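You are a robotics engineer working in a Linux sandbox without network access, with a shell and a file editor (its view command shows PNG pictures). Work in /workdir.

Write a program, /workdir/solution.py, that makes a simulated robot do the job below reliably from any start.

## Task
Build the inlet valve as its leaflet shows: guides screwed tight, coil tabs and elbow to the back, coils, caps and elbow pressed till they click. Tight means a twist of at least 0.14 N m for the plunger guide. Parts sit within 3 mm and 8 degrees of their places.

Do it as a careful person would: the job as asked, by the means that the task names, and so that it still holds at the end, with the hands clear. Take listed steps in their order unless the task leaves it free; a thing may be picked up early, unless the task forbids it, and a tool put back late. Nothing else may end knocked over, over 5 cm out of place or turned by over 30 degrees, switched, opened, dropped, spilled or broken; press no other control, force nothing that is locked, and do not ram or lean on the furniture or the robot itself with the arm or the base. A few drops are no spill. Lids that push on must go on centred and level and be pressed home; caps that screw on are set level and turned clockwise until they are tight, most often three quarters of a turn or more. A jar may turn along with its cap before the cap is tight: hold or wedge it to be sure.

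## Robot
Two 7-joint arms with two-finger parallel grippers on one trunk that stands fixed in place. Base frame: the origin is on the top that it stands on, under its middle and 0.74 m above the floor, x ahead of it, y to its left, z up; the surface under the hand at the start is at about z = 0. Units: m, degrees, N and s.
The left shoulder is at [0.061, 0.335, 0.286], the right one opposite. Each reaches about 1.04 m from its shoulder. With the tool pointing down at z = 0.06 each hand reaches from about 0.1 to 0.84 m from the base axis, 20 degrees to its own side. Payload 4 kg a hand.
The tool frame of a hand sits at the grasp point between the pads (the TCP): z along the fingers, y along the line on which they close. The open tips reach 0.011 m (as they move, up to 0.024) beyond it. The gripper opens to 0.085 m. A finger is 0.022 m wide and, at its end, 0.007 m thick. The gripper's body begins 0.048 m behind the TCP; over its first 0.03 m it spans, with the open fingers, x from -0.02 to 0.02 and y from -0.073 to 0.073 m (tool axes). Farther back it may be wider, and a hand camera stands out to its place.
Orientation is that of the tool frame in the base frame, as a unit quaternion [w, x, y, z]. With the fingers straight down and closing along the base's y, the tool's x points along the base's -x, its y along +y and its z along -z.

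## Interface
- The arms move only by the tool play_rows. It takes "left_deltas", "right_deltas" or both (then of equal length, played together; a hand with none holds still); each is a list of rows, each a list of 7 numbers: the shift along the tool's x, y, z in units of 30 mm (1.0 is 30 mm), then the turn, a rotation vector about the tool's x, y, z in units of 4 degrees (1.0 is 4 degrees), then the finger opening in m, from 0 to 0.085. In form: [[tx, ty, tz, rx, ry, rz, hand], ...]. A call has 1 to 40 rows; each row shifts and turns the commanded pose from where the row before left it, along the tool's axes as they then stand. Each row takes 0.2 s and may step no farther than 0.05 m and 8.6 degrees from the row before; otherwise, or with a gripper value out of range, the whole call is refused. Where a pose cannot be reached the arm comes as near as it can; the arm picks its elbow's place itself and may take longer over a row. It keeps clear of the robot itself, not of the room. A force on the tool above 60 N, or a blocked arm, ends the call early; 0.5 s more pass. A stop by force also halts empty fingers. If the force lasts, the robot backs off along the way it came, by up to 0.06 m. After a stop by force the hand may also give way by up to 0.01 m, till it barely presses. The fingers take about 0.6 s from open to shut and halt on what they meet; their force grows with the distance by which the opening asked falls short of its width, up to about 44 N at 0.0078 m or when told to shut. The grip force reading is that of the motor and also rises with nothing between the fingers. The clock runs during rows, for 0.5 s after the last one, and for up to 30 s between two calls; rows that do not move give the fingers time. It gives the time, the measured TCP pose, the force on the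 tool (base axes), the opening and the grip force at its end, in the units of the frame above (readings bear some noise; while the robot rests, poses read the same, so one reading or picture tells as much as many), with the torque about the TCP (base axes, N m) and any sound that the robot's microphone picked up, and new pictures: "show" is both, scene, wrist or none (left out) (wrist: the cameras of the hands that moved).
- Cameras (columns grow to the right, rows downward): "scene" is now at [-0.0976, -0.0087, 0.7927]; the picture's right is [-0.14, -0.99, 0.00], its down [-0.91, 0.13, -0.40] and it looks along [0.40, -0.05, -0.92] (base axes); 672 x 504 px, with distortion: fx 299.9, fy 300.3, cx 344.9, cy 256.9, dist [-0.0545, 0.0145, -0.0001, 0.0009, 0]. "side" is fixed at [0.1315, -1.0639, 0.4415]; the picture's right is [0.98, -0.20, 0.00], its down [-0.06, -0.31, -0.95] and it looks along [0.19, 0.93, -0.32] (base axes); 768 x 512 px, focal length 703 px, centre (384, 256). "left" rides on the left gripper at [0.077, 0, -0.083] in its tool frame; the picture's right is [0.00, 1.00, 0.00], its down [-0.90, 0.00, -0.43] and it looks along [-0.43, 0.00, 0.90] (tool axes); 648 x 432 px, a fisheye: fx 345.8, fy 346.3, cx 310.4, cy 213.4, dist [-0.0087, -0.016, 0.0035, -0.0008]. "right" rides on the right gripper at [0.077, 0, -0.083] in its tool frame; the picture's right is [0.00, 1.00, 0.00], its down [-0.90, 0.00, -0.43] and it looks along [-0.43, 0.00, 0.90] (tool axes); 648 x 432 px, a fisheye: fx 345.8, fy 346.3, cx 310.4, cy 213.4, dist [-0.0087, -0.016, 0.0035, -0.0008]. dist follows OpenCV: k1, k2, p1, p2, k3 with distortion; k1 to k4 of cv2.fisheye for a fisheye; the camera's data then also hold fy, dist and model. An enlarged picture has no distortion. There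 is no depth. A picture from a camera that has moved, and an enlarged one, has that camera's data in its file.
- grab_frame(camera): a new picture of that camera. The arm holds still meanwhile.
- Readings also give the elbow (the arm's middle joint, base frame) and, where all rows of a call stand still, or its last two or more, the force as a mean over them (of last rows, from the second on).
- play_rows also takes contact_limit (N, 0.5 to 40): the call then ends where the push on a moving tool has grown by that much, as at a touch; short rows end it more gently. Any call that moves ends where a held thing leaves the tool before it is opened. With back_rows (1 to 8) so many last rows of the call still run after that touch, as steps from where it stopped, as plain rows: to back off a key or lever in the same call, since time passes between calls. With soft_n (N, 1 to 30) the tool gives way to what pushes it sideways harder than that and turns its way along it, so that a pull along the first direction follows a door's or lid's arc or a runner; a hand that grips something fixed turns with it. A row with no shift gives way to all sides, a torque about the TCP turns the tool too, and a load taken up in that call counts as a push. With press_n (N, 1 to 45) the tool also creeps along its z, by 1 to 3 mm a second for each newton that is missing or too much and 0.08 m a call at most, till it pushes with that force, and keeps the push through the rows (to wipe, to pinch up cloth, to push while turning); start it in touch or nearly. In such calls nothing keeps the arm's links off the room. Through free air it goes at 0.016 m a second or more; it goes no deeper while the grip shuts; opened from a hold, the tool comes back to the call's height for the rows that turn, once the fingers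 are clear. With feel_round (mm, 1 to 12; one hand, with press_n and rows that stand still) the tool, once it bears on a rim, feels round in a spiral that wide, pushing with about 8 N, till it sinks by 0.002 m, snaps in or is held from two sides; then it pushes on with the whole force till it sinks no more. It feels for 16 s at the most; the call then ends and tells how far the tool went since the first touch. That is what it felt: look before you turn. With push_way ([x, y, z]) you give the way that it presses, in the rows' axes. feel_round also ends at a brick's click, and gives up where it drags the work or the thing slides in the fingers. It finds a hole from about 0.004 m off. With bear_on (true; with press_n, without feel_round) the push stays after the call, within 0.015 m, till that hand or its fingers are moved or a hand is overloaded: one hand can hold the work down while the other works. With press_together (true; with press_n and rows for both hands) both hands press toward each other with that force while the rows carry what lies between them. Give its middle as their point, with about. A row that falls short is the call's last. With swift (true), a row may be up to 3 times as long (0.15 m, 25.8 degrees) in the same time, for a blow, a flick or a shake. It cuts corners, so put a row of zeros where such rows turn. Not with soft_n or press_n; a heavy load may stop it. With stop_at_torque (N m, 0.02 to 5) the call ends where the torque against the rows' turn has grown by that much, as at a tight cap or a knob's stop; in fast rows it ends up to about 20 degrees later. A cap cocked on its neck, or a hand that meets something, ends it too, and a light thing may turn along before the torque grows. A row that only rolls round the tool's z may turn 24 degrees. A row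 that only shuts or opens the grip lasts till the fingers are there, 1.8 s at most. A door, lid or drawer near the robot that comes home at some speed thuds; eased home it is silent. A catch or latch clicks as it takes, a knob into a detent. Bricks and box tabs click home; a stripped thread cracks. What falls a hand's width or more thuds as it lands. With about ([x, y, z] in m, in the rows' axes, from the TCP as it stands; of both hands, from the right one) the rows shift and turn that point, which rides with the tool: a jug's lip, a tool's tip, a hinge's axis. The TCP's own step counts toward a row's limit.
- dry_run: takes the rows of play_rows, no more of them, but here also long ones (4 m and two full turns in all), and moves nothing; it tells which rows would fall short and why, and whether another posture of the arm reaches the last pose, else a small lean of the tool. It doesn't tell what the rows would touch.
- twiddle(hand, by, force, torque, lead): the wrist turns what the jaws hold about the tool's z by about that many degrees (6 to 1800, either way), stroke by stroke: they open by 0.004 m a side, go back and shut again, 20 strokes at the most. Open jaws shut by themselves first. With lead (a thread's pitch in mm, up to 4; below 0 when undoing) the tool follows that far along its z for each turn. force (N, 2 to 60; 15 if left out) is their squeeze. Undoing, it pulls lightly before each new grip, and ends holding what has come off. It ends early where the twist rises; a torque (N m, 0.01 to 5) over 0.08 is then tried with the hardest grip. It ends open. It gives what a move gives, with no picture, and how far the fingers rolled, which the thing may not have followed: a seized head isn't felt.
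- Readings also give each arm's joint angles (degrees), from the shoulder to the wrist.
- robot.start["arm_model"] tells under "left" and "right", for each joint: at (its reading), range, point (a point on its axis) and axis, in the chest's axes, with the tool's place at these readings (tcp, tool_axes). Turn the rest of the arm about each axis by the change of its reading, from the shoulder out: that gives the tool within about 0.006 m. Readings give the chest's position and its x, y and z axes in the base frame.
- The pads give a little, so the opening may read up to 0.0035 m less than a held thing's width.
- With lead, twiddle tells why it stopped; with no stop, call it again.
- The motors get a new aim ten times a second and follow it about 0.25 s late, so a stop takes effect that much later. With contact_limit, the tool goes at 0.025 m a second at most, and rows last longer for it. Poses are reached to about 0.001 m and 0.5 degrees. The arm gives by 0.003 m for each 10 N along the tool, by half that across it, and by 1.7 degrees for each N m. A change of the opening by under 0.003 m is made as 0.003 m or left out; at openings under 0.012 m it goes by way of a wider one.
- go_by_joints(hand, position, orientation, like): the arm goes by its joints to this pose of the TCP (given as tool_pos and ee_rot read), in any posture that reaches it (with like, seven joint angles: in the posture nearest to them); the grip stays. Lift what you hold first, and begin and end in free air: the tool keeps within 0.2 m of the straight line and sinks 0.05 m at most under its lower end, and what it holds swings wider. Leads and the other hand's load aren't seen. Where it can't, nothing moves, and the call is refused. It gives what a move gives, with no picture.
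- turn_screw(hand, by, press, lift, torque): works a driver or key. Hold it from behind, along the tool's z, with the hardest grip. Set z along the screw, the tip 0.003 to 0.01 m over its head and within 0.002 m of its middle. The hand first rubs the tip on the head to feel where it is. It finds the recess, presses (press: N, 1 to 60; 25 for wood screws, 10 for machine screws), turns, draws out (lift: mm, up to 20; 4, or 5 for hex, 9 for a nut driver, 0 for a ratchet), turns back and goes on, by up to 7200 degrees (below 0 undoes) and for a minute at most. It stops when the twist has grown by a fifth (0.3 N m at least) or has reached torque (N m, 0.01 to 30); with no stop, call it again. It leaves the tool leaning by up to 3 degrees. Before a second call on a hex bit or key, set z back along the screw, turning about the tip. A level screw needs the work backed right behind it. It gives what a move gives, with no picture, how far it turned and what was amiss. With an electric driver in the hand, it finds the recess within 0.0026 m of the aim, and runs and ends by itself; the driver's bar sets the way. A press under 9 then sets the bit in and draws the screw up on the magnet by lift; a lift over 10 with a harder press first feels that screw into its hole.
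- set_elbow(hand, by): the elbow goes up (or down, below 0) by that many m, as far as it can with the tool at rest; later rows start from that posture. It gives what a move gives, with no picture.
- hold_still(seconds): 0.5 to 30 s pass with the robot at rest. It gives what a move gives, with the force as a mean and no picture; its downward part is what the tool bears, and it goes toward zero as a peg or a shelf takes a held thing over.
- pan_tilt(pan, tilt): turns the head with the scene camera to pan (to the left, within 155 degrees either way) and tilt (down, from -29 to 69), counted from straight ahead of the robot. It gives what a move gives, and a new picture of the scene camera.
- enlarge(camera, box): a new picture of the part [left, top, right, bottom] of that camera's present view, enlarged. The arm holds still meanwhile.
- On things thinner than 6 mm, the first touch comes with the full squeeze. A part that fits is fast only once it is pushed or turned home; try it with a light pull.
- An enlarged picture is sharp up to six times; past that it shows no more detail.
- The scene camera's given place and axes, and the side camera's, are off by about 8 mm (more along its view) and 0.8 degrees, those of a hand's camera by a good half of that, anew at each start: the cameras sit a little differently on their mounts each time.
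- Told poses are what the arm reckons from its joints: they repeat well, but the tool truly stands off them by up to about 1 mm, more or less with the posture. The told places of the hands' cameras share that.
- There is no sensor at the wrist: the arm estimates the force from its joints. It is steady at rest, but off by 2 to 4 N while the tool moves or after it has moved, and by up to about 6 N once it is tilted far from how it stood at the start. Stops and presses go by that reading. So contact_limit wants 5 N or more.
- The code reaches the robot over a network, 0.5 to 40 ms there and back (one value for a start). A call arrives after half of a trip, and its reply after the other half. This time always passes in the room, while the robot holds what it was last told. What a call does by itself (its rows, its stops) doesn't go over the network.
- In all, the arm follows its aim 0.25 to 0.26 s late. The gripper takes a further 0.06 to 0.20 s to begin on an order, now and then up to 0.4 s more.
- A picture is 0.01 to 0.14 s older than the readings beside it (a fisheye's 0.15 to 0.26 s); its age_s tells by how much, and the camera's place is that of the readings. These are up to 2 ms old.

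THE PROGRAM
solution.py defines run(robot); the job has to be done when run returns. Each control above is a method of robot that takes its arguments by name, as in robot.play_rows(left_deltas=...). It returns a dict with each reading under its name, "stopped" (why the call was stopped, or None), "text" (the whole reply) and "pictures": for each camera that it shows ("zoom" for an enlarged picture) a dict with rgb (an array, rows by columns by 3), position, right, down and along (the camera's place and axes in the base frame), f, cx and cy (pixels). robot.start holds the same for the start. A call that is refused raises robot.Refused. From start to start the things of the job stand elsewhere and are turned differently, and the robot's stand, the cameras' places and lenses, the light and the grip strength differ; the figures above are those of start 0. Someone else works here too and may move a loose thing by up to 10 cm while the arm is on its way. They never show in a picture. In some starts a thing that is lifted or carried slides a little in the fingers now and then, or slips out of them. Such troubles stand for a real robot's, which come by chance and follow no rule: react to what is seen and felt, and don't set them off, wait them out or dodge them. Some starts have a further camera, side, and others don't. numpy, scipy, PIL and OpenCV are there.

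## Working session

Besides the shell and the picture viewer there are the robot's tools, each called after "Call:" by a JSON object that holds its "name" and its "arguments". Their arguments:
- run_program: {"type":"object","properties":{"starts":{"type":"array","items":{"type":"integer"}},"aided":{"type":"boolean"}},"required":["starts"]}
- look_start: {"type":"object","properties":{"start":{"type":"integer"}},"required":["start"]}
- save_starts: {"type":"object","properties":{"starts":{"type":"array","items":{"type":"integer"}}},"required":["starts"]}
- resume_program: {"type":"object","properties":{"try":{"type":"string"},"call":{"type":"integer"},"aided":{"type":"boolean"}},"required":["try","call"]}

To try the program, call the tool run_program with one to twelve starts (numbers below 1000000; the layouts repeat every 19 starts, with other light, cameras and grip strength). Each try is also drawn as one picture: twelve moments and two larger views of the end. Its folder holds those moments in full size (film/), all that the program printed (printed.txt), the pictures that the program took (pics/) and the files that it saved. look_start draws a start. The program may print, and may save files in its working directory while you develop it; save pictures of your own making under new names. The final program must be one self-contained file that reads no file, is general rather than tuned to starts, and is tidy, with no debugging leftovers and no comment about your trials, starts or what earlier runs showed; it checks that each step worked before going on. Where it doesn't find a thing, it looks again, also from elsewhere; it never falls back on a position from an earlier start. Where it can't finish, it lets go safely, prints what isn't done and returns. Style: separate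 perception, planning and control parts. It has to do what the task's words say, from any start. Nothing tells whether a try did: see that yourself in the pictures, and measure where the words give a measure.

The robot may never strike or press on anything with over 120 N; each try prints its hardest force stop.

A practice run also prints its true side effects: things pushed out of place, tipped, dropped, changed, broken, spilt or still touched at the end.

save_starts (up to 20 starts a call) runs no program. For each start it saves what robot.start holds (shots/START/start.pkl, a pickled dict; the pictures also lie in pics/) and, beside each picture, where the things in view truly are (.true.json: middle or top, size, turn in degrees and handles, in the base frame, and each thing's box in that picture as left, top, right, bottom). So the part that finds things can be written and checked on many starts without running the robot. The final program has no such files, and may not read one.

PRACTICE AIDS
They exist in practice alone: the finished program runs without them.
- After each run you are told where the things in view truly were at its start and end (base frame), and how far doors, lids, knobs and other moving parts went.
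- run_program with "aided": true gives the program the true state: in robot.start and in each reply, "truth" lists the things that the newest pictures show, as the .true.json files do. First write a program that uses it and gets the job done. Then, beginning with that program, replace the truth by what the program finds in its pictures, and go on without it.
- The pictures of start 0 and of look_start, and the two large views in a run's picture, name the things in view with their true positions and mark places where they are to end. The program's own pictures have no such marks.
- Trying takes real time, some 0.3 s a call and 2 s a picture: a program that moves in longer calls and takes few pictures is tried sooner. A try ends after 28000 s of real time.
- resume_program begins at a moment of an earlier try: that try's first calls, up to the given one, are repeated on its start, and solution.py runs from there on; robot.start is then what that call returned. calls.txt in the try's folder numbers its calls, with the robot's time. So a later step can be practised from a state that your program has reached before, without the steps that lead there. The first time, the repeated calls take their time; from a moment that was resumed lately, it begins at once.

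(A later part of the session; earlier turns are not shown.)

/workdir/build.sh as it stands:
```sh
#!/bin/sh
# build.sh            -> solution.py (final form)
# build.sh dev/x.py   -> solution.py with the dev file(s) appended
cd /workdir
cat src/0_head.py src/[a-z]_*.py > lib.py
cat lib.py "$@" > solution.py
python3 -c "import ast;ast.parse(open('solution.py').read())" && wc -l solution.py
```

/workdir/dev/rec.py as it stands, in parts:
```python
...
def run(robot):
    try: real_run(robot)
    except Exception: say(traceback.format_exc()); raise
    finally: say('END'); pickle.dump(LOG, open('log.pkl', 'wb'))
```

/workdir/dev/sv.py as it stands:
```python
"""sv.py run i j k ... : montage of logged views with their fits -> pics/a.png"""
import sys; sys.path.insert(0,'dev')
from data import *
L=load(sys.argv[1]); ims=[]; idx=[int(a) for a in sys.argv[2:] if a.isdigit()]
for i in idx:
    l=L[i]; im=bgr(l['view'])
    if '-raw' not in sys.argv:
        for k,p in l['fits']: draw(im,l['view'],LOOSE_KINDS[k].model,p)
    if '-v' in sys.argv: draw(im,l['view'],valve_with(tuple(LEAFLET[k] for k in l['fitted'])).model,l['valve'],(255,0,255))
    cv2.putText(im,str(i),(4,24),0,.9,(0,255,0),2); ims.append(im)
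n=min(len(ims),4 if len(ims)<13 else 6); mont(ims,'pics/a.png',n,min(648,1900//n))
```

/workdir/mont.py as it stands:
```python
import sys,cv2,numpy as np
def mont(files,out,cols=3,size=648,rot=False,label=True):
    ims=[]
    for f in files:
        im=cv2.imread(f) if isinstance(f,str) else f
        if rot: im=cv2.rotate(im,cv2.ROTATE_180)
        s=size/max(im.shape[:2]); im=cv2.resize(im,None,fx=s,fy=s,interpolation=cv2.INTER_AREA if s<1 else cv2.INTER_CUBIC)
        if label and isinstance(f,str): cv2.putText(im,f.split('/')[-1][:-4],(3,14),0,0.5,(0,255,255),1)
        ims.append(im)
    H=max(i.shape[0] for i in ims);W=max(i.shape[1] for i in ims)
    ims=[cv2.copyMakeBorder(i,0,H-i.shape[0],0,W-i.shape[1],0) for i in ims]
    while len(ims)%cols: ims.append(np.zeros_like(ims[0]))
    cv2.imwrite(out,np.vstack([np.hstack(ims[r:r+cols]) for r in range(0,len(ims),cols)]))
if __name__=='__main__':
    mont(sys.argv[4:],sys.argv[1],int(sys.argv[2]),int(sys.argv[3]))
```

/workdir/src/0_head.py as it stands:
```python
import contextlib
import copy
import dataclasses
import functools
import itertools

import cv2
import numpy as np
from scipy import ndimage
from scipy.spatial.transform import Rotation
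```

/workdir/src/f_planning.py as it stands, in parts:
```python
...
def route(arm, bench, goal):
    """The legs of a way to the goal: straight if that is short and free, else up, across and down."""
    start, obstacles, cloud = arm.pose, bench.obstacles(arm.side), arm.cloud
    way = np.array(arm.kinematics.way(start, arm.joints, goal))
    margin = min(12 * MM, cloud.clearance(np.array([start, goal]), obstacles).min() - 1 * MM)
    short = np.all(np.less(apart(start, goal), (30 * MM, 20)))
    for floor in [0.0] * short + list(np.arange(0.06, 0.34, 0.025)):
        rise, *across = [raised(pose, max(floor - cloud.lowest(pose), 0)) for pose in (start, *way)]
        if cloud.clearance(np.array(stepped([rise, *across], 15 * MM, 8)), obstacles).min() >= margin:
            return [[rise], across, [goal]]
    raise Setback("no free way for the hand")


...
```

```bash
cd /workdir; sed -i 's/for floor in \[0.0\] \* short + list/for floor in [0.0] * int(short) + list/' src/f_planning.py
sed -i 's/except Exception: say(traceback.format_exc()); raise/except Exception: say(traceback.format_exc()); print("EXC")/' dev/rec.py
sh build.sh dev/rec.py; cat src/f_plans.py src/e_kinematics.py
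```

```text
2253 solution.py


# The hand camera's line of sight to the pads.
SIGHT = Cloud(np.linspace(CAMERA_ON_TOOL[:3, 3], (0.02, 0, 0), 24))


@dataclasses.dataclass(eq=False)
class Plan:
    """How an arm takes a thing and where it puts it."""

    arm: "Arm"
    thing: Thing
    grip: np.ndarray            # the tool's pose in the thing's frame
    width: float
    opening: float
    goal: np.ndarray            # the thing's pose when it is let go
    release: float
    final: bool                 # whether the goal is in the valve
    cost: float


def tightness(gap):
    """What it costs to pass something by so little."""
    return np.where(gap > 0.8 * MM, 2 * ramp(gap, 3 * MM, 0.5 * MM) ** 2, np.inf)


def room_for(poses, width, obstacles, own=()):
    """The best opening for a hand that comes down to each pose and shuts on a width, and what that costs."""
    def gaps(opening, chosen, heights, obstacles):
        stack = np.vstack([raised(poses[chosen], z * MM) for z in heights])
        return hand_cloud(opening).clearance(stack, obstacles, 4 * MM).reshape(len(heights), -1).min(0)

    shut = tightness(gaps(width, slice(None), [0], obstacles))
    openings, costs = np.zeros(len(poses)), np.full(len(poses), np.inf)
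    for spare, penalty in ((16 * MM, 0.0), (10 * MM, 0.4), (6.5 * MM, 1.0)):
        chosen = np.flatnonzero(costs > shut + penalty)
        if len(chosen):
            cost = np.maximum(shut[chosen], tightness(gaps(width + spare, chosen, (0, 15, 35), [*obstacles, *own])))
            openings[chosen[cost + penalty < costs[chosen]]] = width + spare
            costs[chosen] = np.minimum(costs[chosen], cost + penalty)
    return openings, costs + 0.7 * (SIGHT.clearance(poses, obstacles, 4 * MM) < 3 * MM)


def clears_itself(kind, grips, width):
    """Whether the pads can shut without the hand meeting any other part of the thing."""
    hand, own = hand_cloud(width + 2 * MM), [(kind.model, np.eye(4))]
    return np.minimum(hand.clearance(grips, own, MM), hand.clearance(grips @ shift(z=MM), own, MM)) > 0.3 * MM


@functools.lru_cache(maxsize=None)
def pinch_frame(hold, sign, approach):
    """The tool's axes at the middle of a hold, turned about the closing line by the approach."""
    closing = sign * np.array(hold.closing or (0, 1, 0), float)
    down = -UP if abs(closing[2]) < 0.5 else np.array([1.0, 0, 0])
    return frame(np.array([np.cross(closing, down), closing, down]).T, hold.contacts.mean(0)) @ turn("y", approach)


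@functools.lru_cache(maxsize=None)
def pinches(kind, hold, sign, approach):
    """Tool poses in the part's frame that put the pads on a hold from one direction, and their costs."""
    tip = tip_reach(hold.width)
    grips = pinch_frame(hold, sign, approach) @ shifts(
        [(x * MM, 0, depth * MM - tip) for x in range(-16, 17, 2) for depth in range(-12, 16)])
    contacts = carry(inverse(grips), hold.contacts)
    covered = (np.abs(contacts[..., 0]) < PAD_HALF_WIDTH - MM) & (np.abs(contacts[..., 2] - tip + 18 * MM) < 17.5 * MM)
    count = covered.sum(-1)
    off_centre = np.abs((contacts[..., 0] * covered).sum(-1)) / np.maximum(count, 1) / PAD_HALF_WIDTH
    costs = 4 * ramp(count, min(12, len(hold.contacts)), 2) ** 2 + ramp(count, 22, 6) + off_centre
    usable = count >= 3
    usable[usable] = clears_itself(kind, grips[usable], hold.width)
    return grips[usable], costs[usable]


@dataclasses.dataclass(eq=False)
class Destination:
    """Poses, alike but for place and heading, at which a thing may be let go; and what each costs."""

    goals: np.ndarray
    costs: np.ndarray
    most_lean: float
    final: bool


def grasps(bench, kind, pose, destination):
    """Grips, widths and costs, one for each direction from which a thing can be taken and also put down."""
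    goal, valve, found = destination.goals[0], bench.valve, []
    for rank, hold in enumerate(kind.holds):
        if hold.closing is not None:
            sides = [(0, 1), (0, -1)]
        elif abs(pose[2, 2]) > 0.99:
            sides = [(spin, 1) for spin in range(0, 360, 15)]
        else:
            sides = [(uphill(pose) + flip + roll, 1) for flip in (0, 180) for roll in (-28, -14, 0, 14, 28)]
        hand = hand_cloud(hold.width + 6 * MM)
        tips = np.array([(x, y, tip_reach(hold.width)) for x in np.linspace(-1, 1, 5) * PAD_HALF_WIDTH
                         for y in (hold.width / 2 + MM, hold.width / 2 + 6 * MM)])
        for (spin, sign), approach in itertools.product(sides, range(-180, 180, 10 if len(sides) > 12 else 5)):
            axes = turns("z", spin) @ pinch_frame(hold, sign, approach)
            here, there = pose @ axes, goal @ axes
            slope = max(abs(here[2, 1]), abs(there[2, 1]))
            if slope > 0.5 or here[2, 2] > -0.24 or there[2, 2] > -np.cos(np.radians(destination.most_lean + 3)):
                continue
            grips, costs = pinches(kind, hold, sign, approach)
            grips = turns("z", spin) @ grips
            for owner, tool, level in ((pose, here, kind.model.lowest(pose)), (goal, there, BOARD_TOP)):
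                costs = costs + tightness(hand.lowest(tool) + (owner @ grips)[:, 2, 3] - tool[2, 3] - level)
            grips, costs = grips[np.argsort(costs)[:120]], np.sort(costs)[:120]
            if destination.final and len(costs):
                costs += tightness(valve.kind.model.distance(carry(inverse(valve.pose) @ goal @ grips, tips)).min(1))
            if len(costs) and np.isfinite(costs.min()):
                grip = grips[costs.argmin()]
                leaning = sum(0.3 * (angle > 4) + (angle / 70) ** 3 for angle in (lean(here), lean(there)))
                if kind.round or clears_itself(kind, grip[None], hold.width)[0]:
                    found.append((grip, hold.width, costs.min() + leaning + 3 * slope + rank))
    return [np.array(column) for column in zip(*found)] or [np.zeros((0, 4, 4)), np.zeros(0), np.zeros(0)]


def outlook(arms, bench, kind, poses, destination):
    """Roughly what it will cost to bring a thing from each of these poses on to a destination."""
    grips, widths, costs = grasps(bench, kind, poses[0], destination)
    grips, widths, costs = (column[np.argsort(costs)[:24]] for column in (grips, widths, costs))
    best = np.full(len(poses), np.inf)
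    for arm in arms if len(costs) else ():
        onward = (arm.kinematics.strain(destination.goals[::5] @ grips[:, None]) + destination.costs[::5]).min(1)
        total = costs + onward + arm.kinematics.strain(poses[:, None] @ grips)
        hand, obstacles = hand_cloud(widths[0] + 16 * MM), bench.obstacles(arm.side)
        for choice in np.argsort(total, axis=1).T[:3]:
            cost = total[np.arange(len(poses)), choice]
            better = np.flatnonzero(cost < best)
            free = hand.clearance(raised(poses[better] @ grips[choice[better]], 6 * MM), obstacles, 6 * MM) > 5 * MM
            best[better[free]] = cost[better[free]]
    return best


def plan_move(arm, bench, thing, choices, destination, dice, ceiling):
    """The best way for one arm to bring a thing to a destination for less than the ceiling, or None."""
    grips, widths, costs = choices
    picks, places = thing.pose @ grips, destination.goals @ grips[:, None]
    swing = np.abs(wrapped(heading(places @ turn("z", 90)) - heading(picks @ turn("z", 90))[:, None]))
    total = ((costs + dice(len(costs)) + arm.kinematics.strain(picks))[:, None] + arm.kinematics.strain(places)
             + destination.costs + dice(len(destination.costs)) + swing / 400 + 0.5 * arm.parked)
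    obstacles, own = bench.obstacles(arm.side), [(thing.kind.model, thing.pose)]
    openings, releases = np.full(len(picks), -1.0), np.full(total.shape, -1.0)
    for _ in range(40):
        rows, columns = np.unravel_index(np.argsort(total, axis=None)[:32], total.shape)
        if releases[rows[0], columns[0]] >= 0 or total[rows[0], columns[0]] >= ceiling:
            break
        for width in set(widths[rows]):
            fresh = np.unique(rows[(openings[rows] < 0) & (widths[rows] == width)])
            if len(fresh):
                openings[fresh], extra = room_for(picks[fresh], width, obstacles, own)
                total[fresh] += extra[:, None]
            fresh = (releases[rows, columns] < 0) & (widths[rows] == width) & (total[rows, columns] < ceiling)
            if fresh.any():
                pairs = rows[fresh], columns[fresh]
                releases[pairs], extra = room_for(places[pairs], width, obstacles)
                total[pairs] += extra
    total[releases < 0] = np.inf
    row, column = np.unravel_index(total.argmin(), total.shape)
    if total[row, column] >= ceiling:
        return None
    return Plan(arm, thing, grips[row], widths[row], openings[row], destination.goals[column],
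                releases[row, column], destination.final, total[row, column])


def free_spots(bench, thing):
    """Roomy spots on the board, spread out, best near the thing's way to the valve; and their costs."""
    spots = carry(bench.board, np.array([(x, y, BOARD_TOP) for x in np.arange(-0.12, 0.11, 0.02)
                                         for y in np.arange(-0.3, 0.31, 0.02)]))
    room = np.min([other.kind.model.distance(carry(inverse(other.pose), spots + 10 * MM * UP))
                   for other in bench.things], axis=0)
    costs = np.where(room > thing.radius + 5 * MM, 2 * ramp(room, 75 * MM, 25 * MM), np.inf)
    costs += np.linalg.norm(spots - thing.middle, axis=1) + np.linalg.norm(spots - bench.valve.middle, axis=1)
    chosen = []
    for index in np.argsort(costs):
        if all(np.linalg.norm(spots[index] - spots[i]) > 70 * MM for i in chosen):
            chosen.append(index)
    return spots[chosen[:10]], costs[chosen[:10]] - costs.min()


def resting_poses(thing, spots, tilt, spin):
    """Poses at each of the spots and at all headings in which a thing just touches the board."""
    pose = turn("y", tilt) @ turn("z", spin) @ shifts(-thing.kind.model.bounds[0])
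    if thing.kind.round:
        pose = pose @ turn("z", 180 - uphill(thing.pose))
    poses = turns("z", range(0, 360, 20)) @ raised(pose, -thing.kind.model.lowest(pose))
    return (shifts(spots)[:, None] @ poses).reshape(-1, 4, 4)


def plan_next(arms, bench, thing, step, dice, reluctance):
    """The best next move for a thing: into the valve, or onto the board in a handier pose; or None.

    dice(count) gives small random costs, and reluctance is what a further move is taken to cost.
    """
    kind, bench, best = thing.kind, bench.without(thing), None
    readings = [thing, dataclasses.replace(thing, pose=thing.pose @ kind.flip)] if kind.reversible else [thing]
    goals = bench.valve.pose @ step.home @ turns("z", range(0, 360, 15) if kind.round else [0])
    destinations = [Destination(goals, np.zeros(len(goals)), step.lean, True)]
    for rest in (None, *kind.rests[:2]):
        if best and best.cost < reluctance * len(destinations) + 1.5:
            break
        if rest:
            spots, costs = free_spots(bench, thing)
            settled = resting_poses(thing, spots, *rest)
            onward = np.min([outlook(arms, bench, kind, settled, later) for later in destinations], axis=0)
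            costs = np.repeat(costs, len(settled) // len(spots)) + reluctance + onward
            if rest[0] == 0:
                costs += kind.unsteady
                rest = min(kind.righting, thing.tilt), 0
            destinations.append(Destination(resting_poses(thing, spots, *rest), costs, 73, False))
        for reading in readings:
            choices = grasps(bench, kind, reading.pose, destinations[-1])
            for arm in sorted(arms, key=lambda arm: arm.parked) if len(choices[0]) else ():
                ceiling = best.cost if best else np.inf
                best = plan_move(arm, bench, reading, choices, destinations[-1], dice, ceiling) or best
    return best


def upright_poses(valve, step, height, opening):
    """Tool poses, all round, that hold the finger tips on a step's axis at a height over its home."""
    tips = valve.pose @ step.home @ shift(z=height + tip_reach(opening))
    return tips @ turns("z", range(0, 360, 5)) @ TOOL_DOWN


def plan_upright(arms, bench, step, height, opening, dice, swing=0):
    """The arm and the index among the upright poses with most room for working on a fitted part.

    The bench must not hold that part. The hand has to be free to turn clockwise by the swing.
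    """
    poses, options = upright_poses(bench.valve, step, height, opening), []
    for arm in arms:
        obstacles = bench.obstacles(arm.side)
        costs = tightness(hand_cloud(opening).clearance(poses, obstacles, 8 * MM) / 2) + arm.kinematics.strain(poses)
        costs = np.max([np.roll(costs, turned // 5) for turned in range(0, swing + 1, 5)], axis=0)
        costs += (0.7 * (SIGHT.clearance(poses, obstacles, 4 * MM) < 3 * MM) + dice(len(poses)) + 1.5 * arm.parked
                  + np.abs(arm.kinematics.postures(poses)[:, 0, 6]) / 200)
        options.append((costs.min(), arm, costs.argmin()))
    cost, arm, index = min(options, key=lambda option: option[0])
    if not np.isfinite(cost):
        raise Setback(f"no room for the hand over the {step}")
    return arm, index


# ======================================================================================
# Planning: what the arms can reach, what is in the way, and routes
# ======================================================================================

class Kinematics:
    """An arm with its elbow straight up. Angles count in degrees about +z and +y in turn."""

    def __init__(self, model, chest):
        move, points, axes = chest, [], []
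        for at, point, axis in zip(model["at"], np.array(model["point"]), np.array(model["axis"])):
            points.append(carry(move, point))
            axes.append(move[:3, :3] @ axis)
            move = move @ shifts(point) @ turn(axis, -at) @ shifts(-point)
        tool = move @ frame(np.array(model["tool_axes"]).T, model["tcp"])
        self.signs = np.sign(np.array(axes)[:, 1:].sum(1))
        self.shoulder = np.array([*points[0][:2], points[1][2]])
        self.upper, self.fore = points[3][2] - points[1][2], points[5][2] - points[3][2]
        self.aside = points[5][1] - points[0][1]
        self.hand = shifts(-points[5]) @ tool

    def pose(self, angles):
        base, lift, _, bend, twist, pitch, roll = np.moveaxis(angles, -1, 0)
        return (shifts(self.shoulder) @ turns("z", base) @ turns("y", lift) @ shift(0, self.aside, self.upper)
                @ turns("y", bend) @ shift(z=self.fore) @ turns("z", twist) @ turns("y", pitch) @ turns("z", roll)
                @ self.hand)

    def postures(self, poses):
        """The angles for each pose, with the wrist folded one way and the other."""
        wrists = poses @ inverse(self.hand)
        x, y, z = np.moveaxis(wrists[..., :3, 3] - self.shoulder, -1, 0)
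        out = np.sqrt(np.maximum(x * x + y * y - self.aside ** 2, 1e-6))
        base = np.degrees(np.arctan2(y, x) - np.arctan2(self.aside, out))
        cosine = (out * out + z * z - self.upper ** 2 - self.fore ** 2) / (2 * self.upper * self.fore)
        bend = np.arccos(np.clip(cosine, -1, 1))
        lift = np.arctan2(out, z) - np.arctan2(self.fore * np.sin(bend), self.upper + self.fore * np.cos(bend))
        rest = turns("y", -np.degrees(lift + bend)) @ turns("z", -base) @ wrists
        twist = np.degrees(np.arctan2(rest[..., 1, 2], rest[..., 0, 2]))
        pitch = np.degrees(np.arccos(np.clip(rest[..., 2, 2], -1, 1)))
        roll = np.degrees(np.arctan2(rest[..., 2, 1], -rest[..., 2, 0]))
        arm = [base, np.degrees(lift), 0 * base, np.degrees(bend)]
        return np.stack([np.stack(arm + [twist, pitch, roll], -1),
                         np.stack(arm + [wrapped(twist + 180), -pitch, wrapped(roll + 180)], -1)], -2)

    @staticmethod
    def awkwardness(angles):
        """About 0 for an easy posture, 1 and more near the joints' ends, infinite beyond them."""
        base, _, _, bend, twist, pitch, roll = np.moveaxis(np.abs(angles), -1, 0)
        near = np.stack([ramp(base, 90, 150), ramp(bend, 132, 143), ramp(bend, 55, 15), ramp(twist, 80, 165),
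                         ramp(pitch, 98, 114), ramp(roll, 130, 168)])
        return np.where(near.max(0) < 1, 2 * (near ** 2).sum(0) + 0.5 * ramp(pitch, 20, 0), np.inf)

    def strain(self, poses):
        return self.awkwardness(self.postures(poses)).min(-1)

    def way(self, start, joints, goal):
        """Tool poses from start to goal along which no joint has to pass its end."""
        now = np.array(joints) * self.signs
        starts, goals = self.postures(start), self.postures(goal)
        starts[:, 4::2] = now[4::2] + wrapped(starts[:, 4::2] - now[4::2])
        first = starts[np.argmin(np.abs(starts - now)[:, 4:].sum(1))]
        last = goals[np.argmin(np.minimum(self.awkwardness(goals), 50) + np.abs(goals - first).sum(1) / 200)]
        shares = np.linspace(0, 1, 2 + int(np.abs(last - first).max() / 8))[1:]
        poses = self.pose(first + np.outer(shares, last - first))
        poses[:, 2, 3] = start[2, 3] + shares * (goal[2, 3] - start[2, 3])
        return [*poses[:-1], goal]
```

Call:
{"name": "run_program", "arguments": {"starts": [0], "aided": true}}

```text
start 0: the program ran to its end; ended at 375 s after 178 calls; force stops 0; side effects: valve elbow is still touched; picture: runs/021_start0/film.png
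truly, at the start (base frame, m): valve diaphragm middle [0.273, 0.237, 0.019], turned -95.0 degrees; steel plunger middle [0.16, -0.281, 0.015], turned 48.0 degrees; filter screen middle [0.308, 0.066, 0.021], turned -56.0 degrees; valve diaphragm middle [0.362, -0.375, 0.019], turned 84.0 degrees; steel plunger middle [0.329, 0.266, 0.026], turned -127.0 degrees; filter screen middle [0.308, -0.409, 0.021], turned -177.0 degrees; plunger guide middle [0.119, 0.158, 0.014], turned 165.0 degrees; red coil middle [0.22, -0.393, 0.027], turned 109.0 degrees; red dust cap middle [0.254, 0.081, 0.028], turned 127.0 degrees; plunger guide middle [0.261, -0.227, 0.025], turned -69.0 degrees; blue coil middle [0.328, 0.209, 0.027], turned 95.0 degrees; blue dust cap middle [0.374, -0.148, 0.028], turned -80.0 degrees; outlet elbow middle [0.404, -0.092, 0.02], turned 104.0 degrees; valve leaflet middle [0.62, -0.374, 0.133], turned -89.0 degrees; valve job board middle [0.341, -0.08, 0.017], turned -90.0 degrees; valve body middle [0.271, -0.08, 0.034], turned -90.0 degrees
truly, at the end (base frame, m): valve diaphragm middle [0.273, 0.237, 0.019], turned -95.0 degrees; steel plunger middle [0.16, -0.281, 0.015], turned 48.0 degrees; filter screen middle [0.308, 0.066, 0.021], turned -56.0 degrees; valve diaphragm middle [0.362, -0.375, 0.019], turned 84.0 degrees; steel plunger middle [0.329, 0.266, 0.026], turned -127.0 degrees; filter screen middle [0.308, -0.409, 0.021], turned -177.0 degrees; plunger guide middle [0.119, 0.158, 0.014], turned 165.0 degrees; red coil middle [0.22, -0.393, 0.027], turned 109.0 degrees; red dust cap middle [0.254, 0.081, 0.028], turned 127.0 degrees; plunger guide middle [0.258, -0.229, 0.025], turned -105.0 degrees; blue coil middle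 [0.328, 0.209, 0.027], turned 95.0 degrees; blue dust cap middle [0.374, -0.148, 0.028], turned -80.0 degrees; outlet elbow middle [0.364, -0.074, 0.305], turned -89.0 degrees; valve body middle [0.271, -0.08, 0.034], turned -90.0 degrees; valve job board middle [0.341, -0.08, 0.017], turned -90.0 degrees
Setback: no free way for the hand.
Setback: go_by_joints was refused: it found no way there; nothing moved.
Setback: no free way for the hand.
Setback: no free way for the hand.
Setback: no free way for the hand.
Setback: no free way for the hand.
Setback: no free way for the hand.
Setback: no free way for the hand.
Giving up: too many setbacks.
Not done: elbow (outlet), diaphragm (red seat), diaphragm (blue seat), plunger (red seat), plunger (blue seat), guide (red seat), guide (blue seat), red coil (red seat), blue coil (blue seat), screen (red inlet), screen (blue inlet), red cap (red inlet), blue cap (blue inlet)
```

```bash
cd /workdir; cut -c1-220 runs/021_start0/log.txt | head -70
```

```text
   2.8    0   #1 l go_by_joints {} [359.3 469.2 480.4] F [-0.5 -0.3  0.1] Tz 0.07 w 85.3 g 0.1   
   7.2    0   #2 r go_by_joints {} [ 360.  -468.2  479.8] F [-0.8 -0.6 -0.7] Tz -0.24 w 85.3 g 0.2   
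  20.0    1   #8 l set_elbow {'by': 0.3} [237.  -84.5 182.3] F [-0.7  0.4  0.6] Tz -0.03 w 85.3 g 0.1   
  31.9    2 calibrate [-1.   5.   4.7  0.4  0.4 -0.2] valve@[270.7 -80.2  34. ] tilt 0 hd 0 sup 0.51 sh 0.00
  67.7    3 calibrate [ 1.8  1.  -3.9 -0.1  0.1 -0.3] valve@[269.7 -79.7  34. ] tilt 0 hd 0 sup 0.58 sh 0.00
  99.3   14   #42 r set_elbow {'by': 0.3} [111.1 152.8 131.4] F [ 0.8  0.4 -1.8] Tz -0.35 w 85.3 g 0.0   
 105.1   15 study v[15, 16] guide@[117.6 158.9  14.1] tilt 105 hd -60 sup 0.40 sh 0.45
 114.5   15 study v[17, 18] 
 135.3   16   #58 r set_elbow {'by': 0.3} [317.7 259.2 140.7] F [ 0.4  0.9 -0.1] Tz -0.27 w 85.3 g 0.0   
 135.3   17 study v[19, 20] blue coil@[328.3 209.9  27. ] tilt 0 hd -174 sup 0.39 sh 0.40; diaphragm@[272.3 237.3  18.5] tilt 0 hd -0 sup 0.52 sh 0.48
 149.5   18 study v[21, 22] 
 160.7   19 study v[23, 24] 
 167.2   20 study v[25, 26] guide@[118.6 158.1  13.8] tilt 106 hd -60 sup 0.39 sh 0.30
 170.1   20 !!! SETBACK no free way for the hand call 75
 176.7   21 study v[28, 29] red cap@[252.8  80.5  27.5] tilt 0 hd -0 sup 0.29 sh 0.72; screen@[306.9  66.4  21. ] tilt 0 hd 0 sup 0.40 sh 0.36
 190.9   23 study v[30, 31] 
 193.6   23 !!! SETBACK no free way for the hand call 87
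 202.6   24 study v[33, 34] guide@[ 259.8 -227.6   25.2] tilt 107 hd 119 sup 0.42 sh 0.40
 213.2   25 study v[35, 36] 
 218.4   25   #99 r set_elbow {'by': 0.3} [411.7 -80.  130. ] F [ 0.2 -0.1 -0.8] Tz -0.25 w 85.3 g 0.1   
 229.6   26 study v[37, 38] elbow@[402.5 -91.1  20. ] tilt 90 hd 114 sup 0.62 sh 0.61
 233.5   27 !!! SETBACK no free way for the hand call 105
 233.5   27 stock wanting {'plunger': 2}
 233.5   27 === DO elbow (outlet) attempt 0 call 105
 250.1   28 study v[40, 41] blue cap@[ 373.7 -147.6   27.5] tilt 0 hd -0 sup 0.74 sh 0.45; elbow@[403.  -91.2  20.1] tilt 90 hd 114 sup 0.60 sh 0.59
 250.1   31 plan right final False lean 0/0 open 57.2/57.2 cost 5.2 goal [412.5 -79.5  20. ] grip [ 11.6 -16.9  25. ] TRUE [404. -92.  20.] tilt 90 yaw 104.0
 259.6   31   hoverfit v[42] [-0.4 -0.4  0. ] 0.7 was 0.6
 264.6   31   #118 r play_rows {'contact_limit': 7} [394.7 -94.5  36.7] F [ 0.5 -0.4  0.6] Tz -0.21 w 57.2 g 0.0   
 266.4   31   grip 32.2 -> 41.1 g 43.3 F [ 0.2 -0.5  0.8] Tz -0.21
 274.2   31   #124 r set_elbow {'by': 0.3} [419.3 -53.2  86.4] F [-1.3 -0.6 -1.1] Tz -0.16 w 41.1 g 43.2   
 275.2   31   load v[43] [ 0.7  0.8 -0.5] [ 0.7 -0.2 -0. ] 0.62
 280.5   31   #130 r play_rows {'contact_limit': 7} [420.9 -51.9  36.6] F [-1.3 -1.3 -0.5] Tz -0.17 w 41.1 g 43.4   
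 281.8   31   grip 57.2 -> 57.2 g 0.1 F [-1.1 -1.1 -0.5] Tz -0.15
 298.9   32   #137 r set_elbow {'by': 0.3} [408.9 -64.2 135.2] F [ 0.  -0.9 -0.3] Tz -0.17 w 57.2 g 0.0   
 298.9   33 study v[44, 45] elbow@[421.3 -60.8  20.2] tilt 90 hd 11 sup 0.64 sh 0.63
 298.9   33 plan left final True lean 60/30 open 57.2/57.2 cost 3.3 goal [317.7 -79.4  36. ] grip [ 11.6 -13.7  36.7] TRUE [422. -61.  20.] tilt 90 yaw -179.0
 306.5   33 !!! SETBACK no free way for the hand call 140
 308.0   33 === DO elbow (outlet) attempt 1 call 141
 325.5   34   valve v[46, 47] [ 0.8 -0.8 -0.2 -0. ] 0.5
 325.5   34   seated v[46, 47] elbow@[330.1 -80.3  56.8] tilt 0 hd 4 sup 0.07 sh -0.59 TRUE [422. -61.  20.] tilt 90 yaw -179.0
 325.5   34   misfit [0.7 4. ] [0.4 3.5]
 332.4   35 study v[48, 49] elbow@[422.  -61.4  20. ] tilt 90 hd 11 sup 0.57 sh 0.55
 332.4   35 plan left final True lean 60/30 open 57.2/57.2 cost 3.5 goal [318.5 -80.3  35.8] grip [ 11.6 -13.7  36.7] TRUE [422. -61.  20.] tilt 90 yaw -179.0
 344.9   35   #154 l set_elbow {'by': 0.3} [418.2 -42.5 128.5] F [1.2 1.7 0.6] Tz -0.07 w 57.2 g 0.2   
 346.0   35   hoverfit v[50] [-0.1  0.9  0. ] 0.72 was 0.57
 351.2   35   #160 l play_rows {'contact_limit': 7} [418.6 -41.4  34.3] F [1.5 2.3 2. ] Tz 0.0 w 57.2 g 0.0   
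 353.1   35   grip 32.2 -> 41.1 g 43.6 F [0.6 1.6 1.9] Tz 0.07
 362.9   35 !!! SETBACK go_by_joints was refused: it found no way there; nothing moved call 166
 363.8   35 !!! SETBACK no free way for the hand call 167
 363.8   35 === DO elbow (outlet) attempt 2 call 167
 363.8   36 !!! SETBACK no free way for the hand call 167
 365.2   36 !!! SETBACK no free way for the hand call 168
 365.2   36 === DO elbow (outlet) attempt 3 call 168
 365.2   36 !!! SETBACK no free way for the hand call 168
 366.8   36 !!! SETBACK no free way for the hand call 169
 366.8   36 === DO elbow (outlet) attempt 4 call 169
 366.8   37 !!! SETBACK no free way for the hand call 169
 368.3   37 !!! SETBACK no free way for the hand call 170
 368.3   37 === DO elbow (outlet) attempt 5 call 170
 368.3   37 !!! SETBACK no free way for the hand call 170
 369.9   38 !!! SETBACK no free way for the hand call 171
 369.9   38 === DO elbow (outlet) attempt 6 call 171
 369.9   38 !!! SETBACK no free way for the hand call 171
 371.4   38 !!! SETBACK no free way for the hand call 172
 371.4   38 === DO elbow (outlet) attempt 7 call 172
 371.4   38 !!! SETBACK no free way for the hand call 172
 374.5   39 !!! SETBACK go_by_joints was refused: it found no way there; nothing moved call 175
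 374.5   39 !!! SETBACK too many setbacks call 175
 375.4   39 !!! SETBACK no free way for the hand call 176
 375.4   39 END
```

View /workdir/runs/021_start0/film.png

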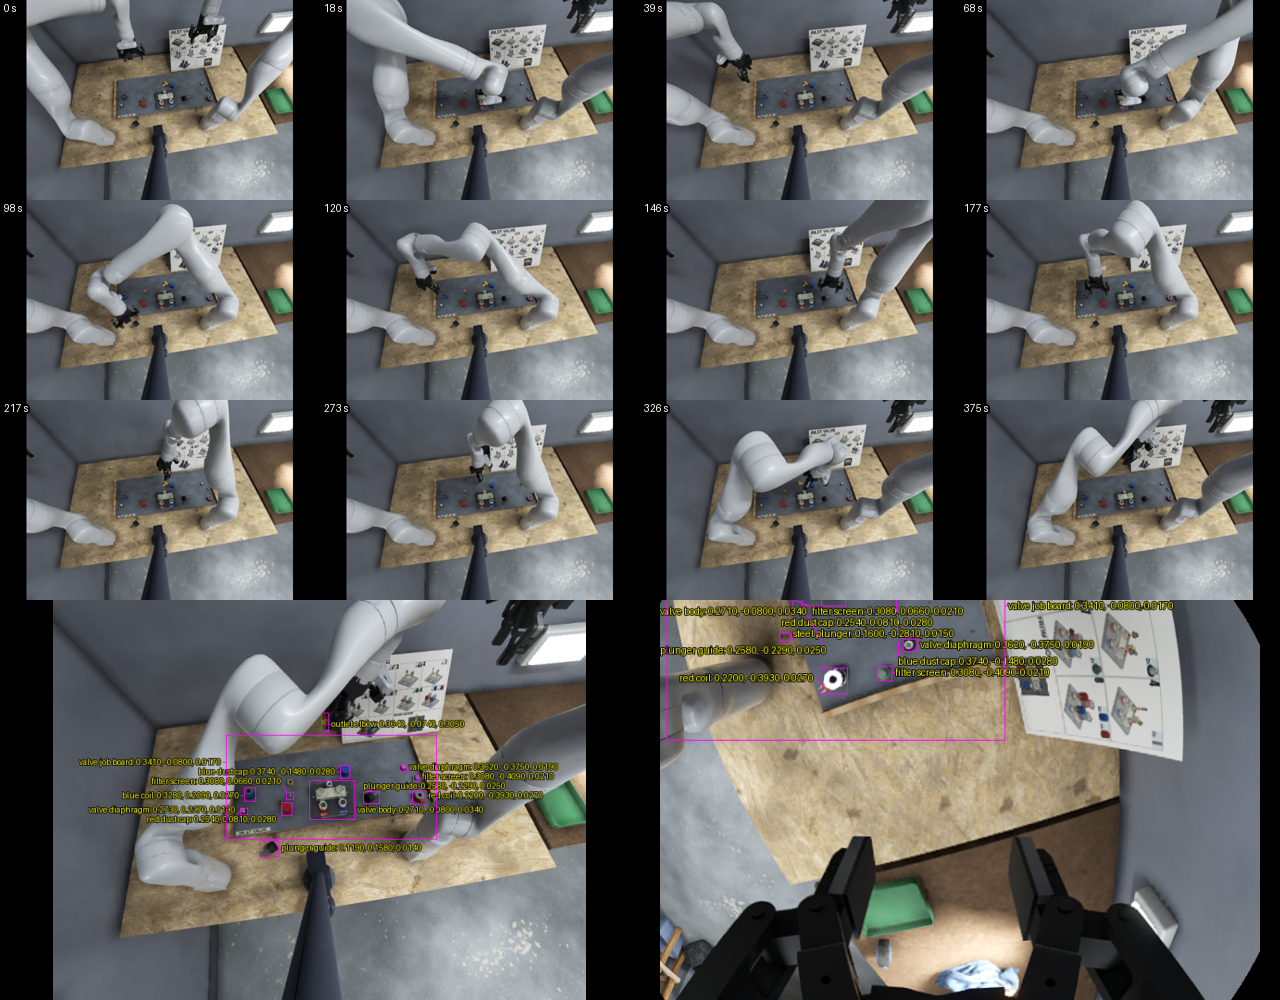

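```bash
cd /workdir; cat dev/data.py | head -40; python3 dev/sv.py 021_start0 4 5 6 7 11 12 13 14 15 16 19 20
```

```text
import sys,pickle,glob,time; sys.path.insert(0,'/workdir')
from lib import *
from mont import mont
np.set_printoptions(precision=4,suppress=True,linewidth=170)
def load(run):
    L=pickle.load(open(glob.glob('/workdir/runs/%s/log.pkl'%run)[0],'rb'))
    for l in L:
        if 'view' in l:
            v=View.__new__(View); v.__dict__.update(l['view']); v.rgb=cv2.imdecode(np.frombuffer(v.rgb,np.uint8),1); l['view']=v; v.slopes=functools.lru_cache(maxsize=4)(functools.partial(colour_slopes,v.rgb)); v.blinds=[(hand_shape(round(l.get('gap',.085)/MM))[0],v.tool)]
    return L
def bgr(v): return np.ascontiguousarray(v.rgb[...,::-1])
def draw(im,v,model,pose,col=(0,255,255),scale=1):
    p,_=model.lines(carry(inverse(pose),v.pose[:3,3]))
    for x,y in (v.project(carry(pose,p))+.5)*scale-.5: cv2.circle(im,(int(round(x*4)),int(round(y*4))),2,col,-1,cv2.LINE_AA,2)
    return im
MOUNT=pickle.load(open('/workdir/dev/mount.pkl','rb'))
RUNS=sorted({k[0] for k in MOUNT})
def loadc(run):
    L=load(run)
    for l in L:
        if 'view' in l: l['view'].pose=l['view'].mounted(MOUNT[run,l['side']])
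    return L
def rect(v,x0,x1,y0,y1,z,cell):
    g=np.stack(np.broadcast_arrays(np.arange(x1,x0,-cell)[:,None],np.arange(y1,y0,-cell),z),-1)
    return cv2.remap(bgr(v),v.project(g).astype(np.float32),None,cv2.INTER_LINEAR)
NAMES={'valve diaphragm':DIAPHRAGM,'steel plunger':PLUNGER,'filter screen':SCREEN,'plunger guide':GUIDE,'red coil':COILS['red'],'blue coil':COILS['blue'],'red dust cap':CAPS['red'],'blue dust cap':CAPS['blue'],'outlet elbow':ELBOW,'valve body':VALVE}
def true_pose(t):
    """pose from the truth, where it can be told (else None)"""
    k=NAMES[t['name']]; c=np.array(t['centre'])
    if k is VALVE: return shift(c[0],c[1],0.011)@turn('z',t['yaw']+90)
    if t['tilt']==0:
        R=turn('z',t['yaw']+90); off=np.array([0.007 if 'coil' in t['name'] else 0,0,k.height/2])
        p=shifts(c)@R@shifts(-off); p[2,3]=t['foot_top_z'][0]; return p
    if k is GUIDE: return shifts(c)@turn('z',t['yaw'])@turn('y',t['tilt'])@shift(z=-k.height/2)
def box_centre(th):
    p=th.kind.model.skin(2*MM)[0]; return carry(th.pose,(p.min(0)+p.max(0))/2)
```

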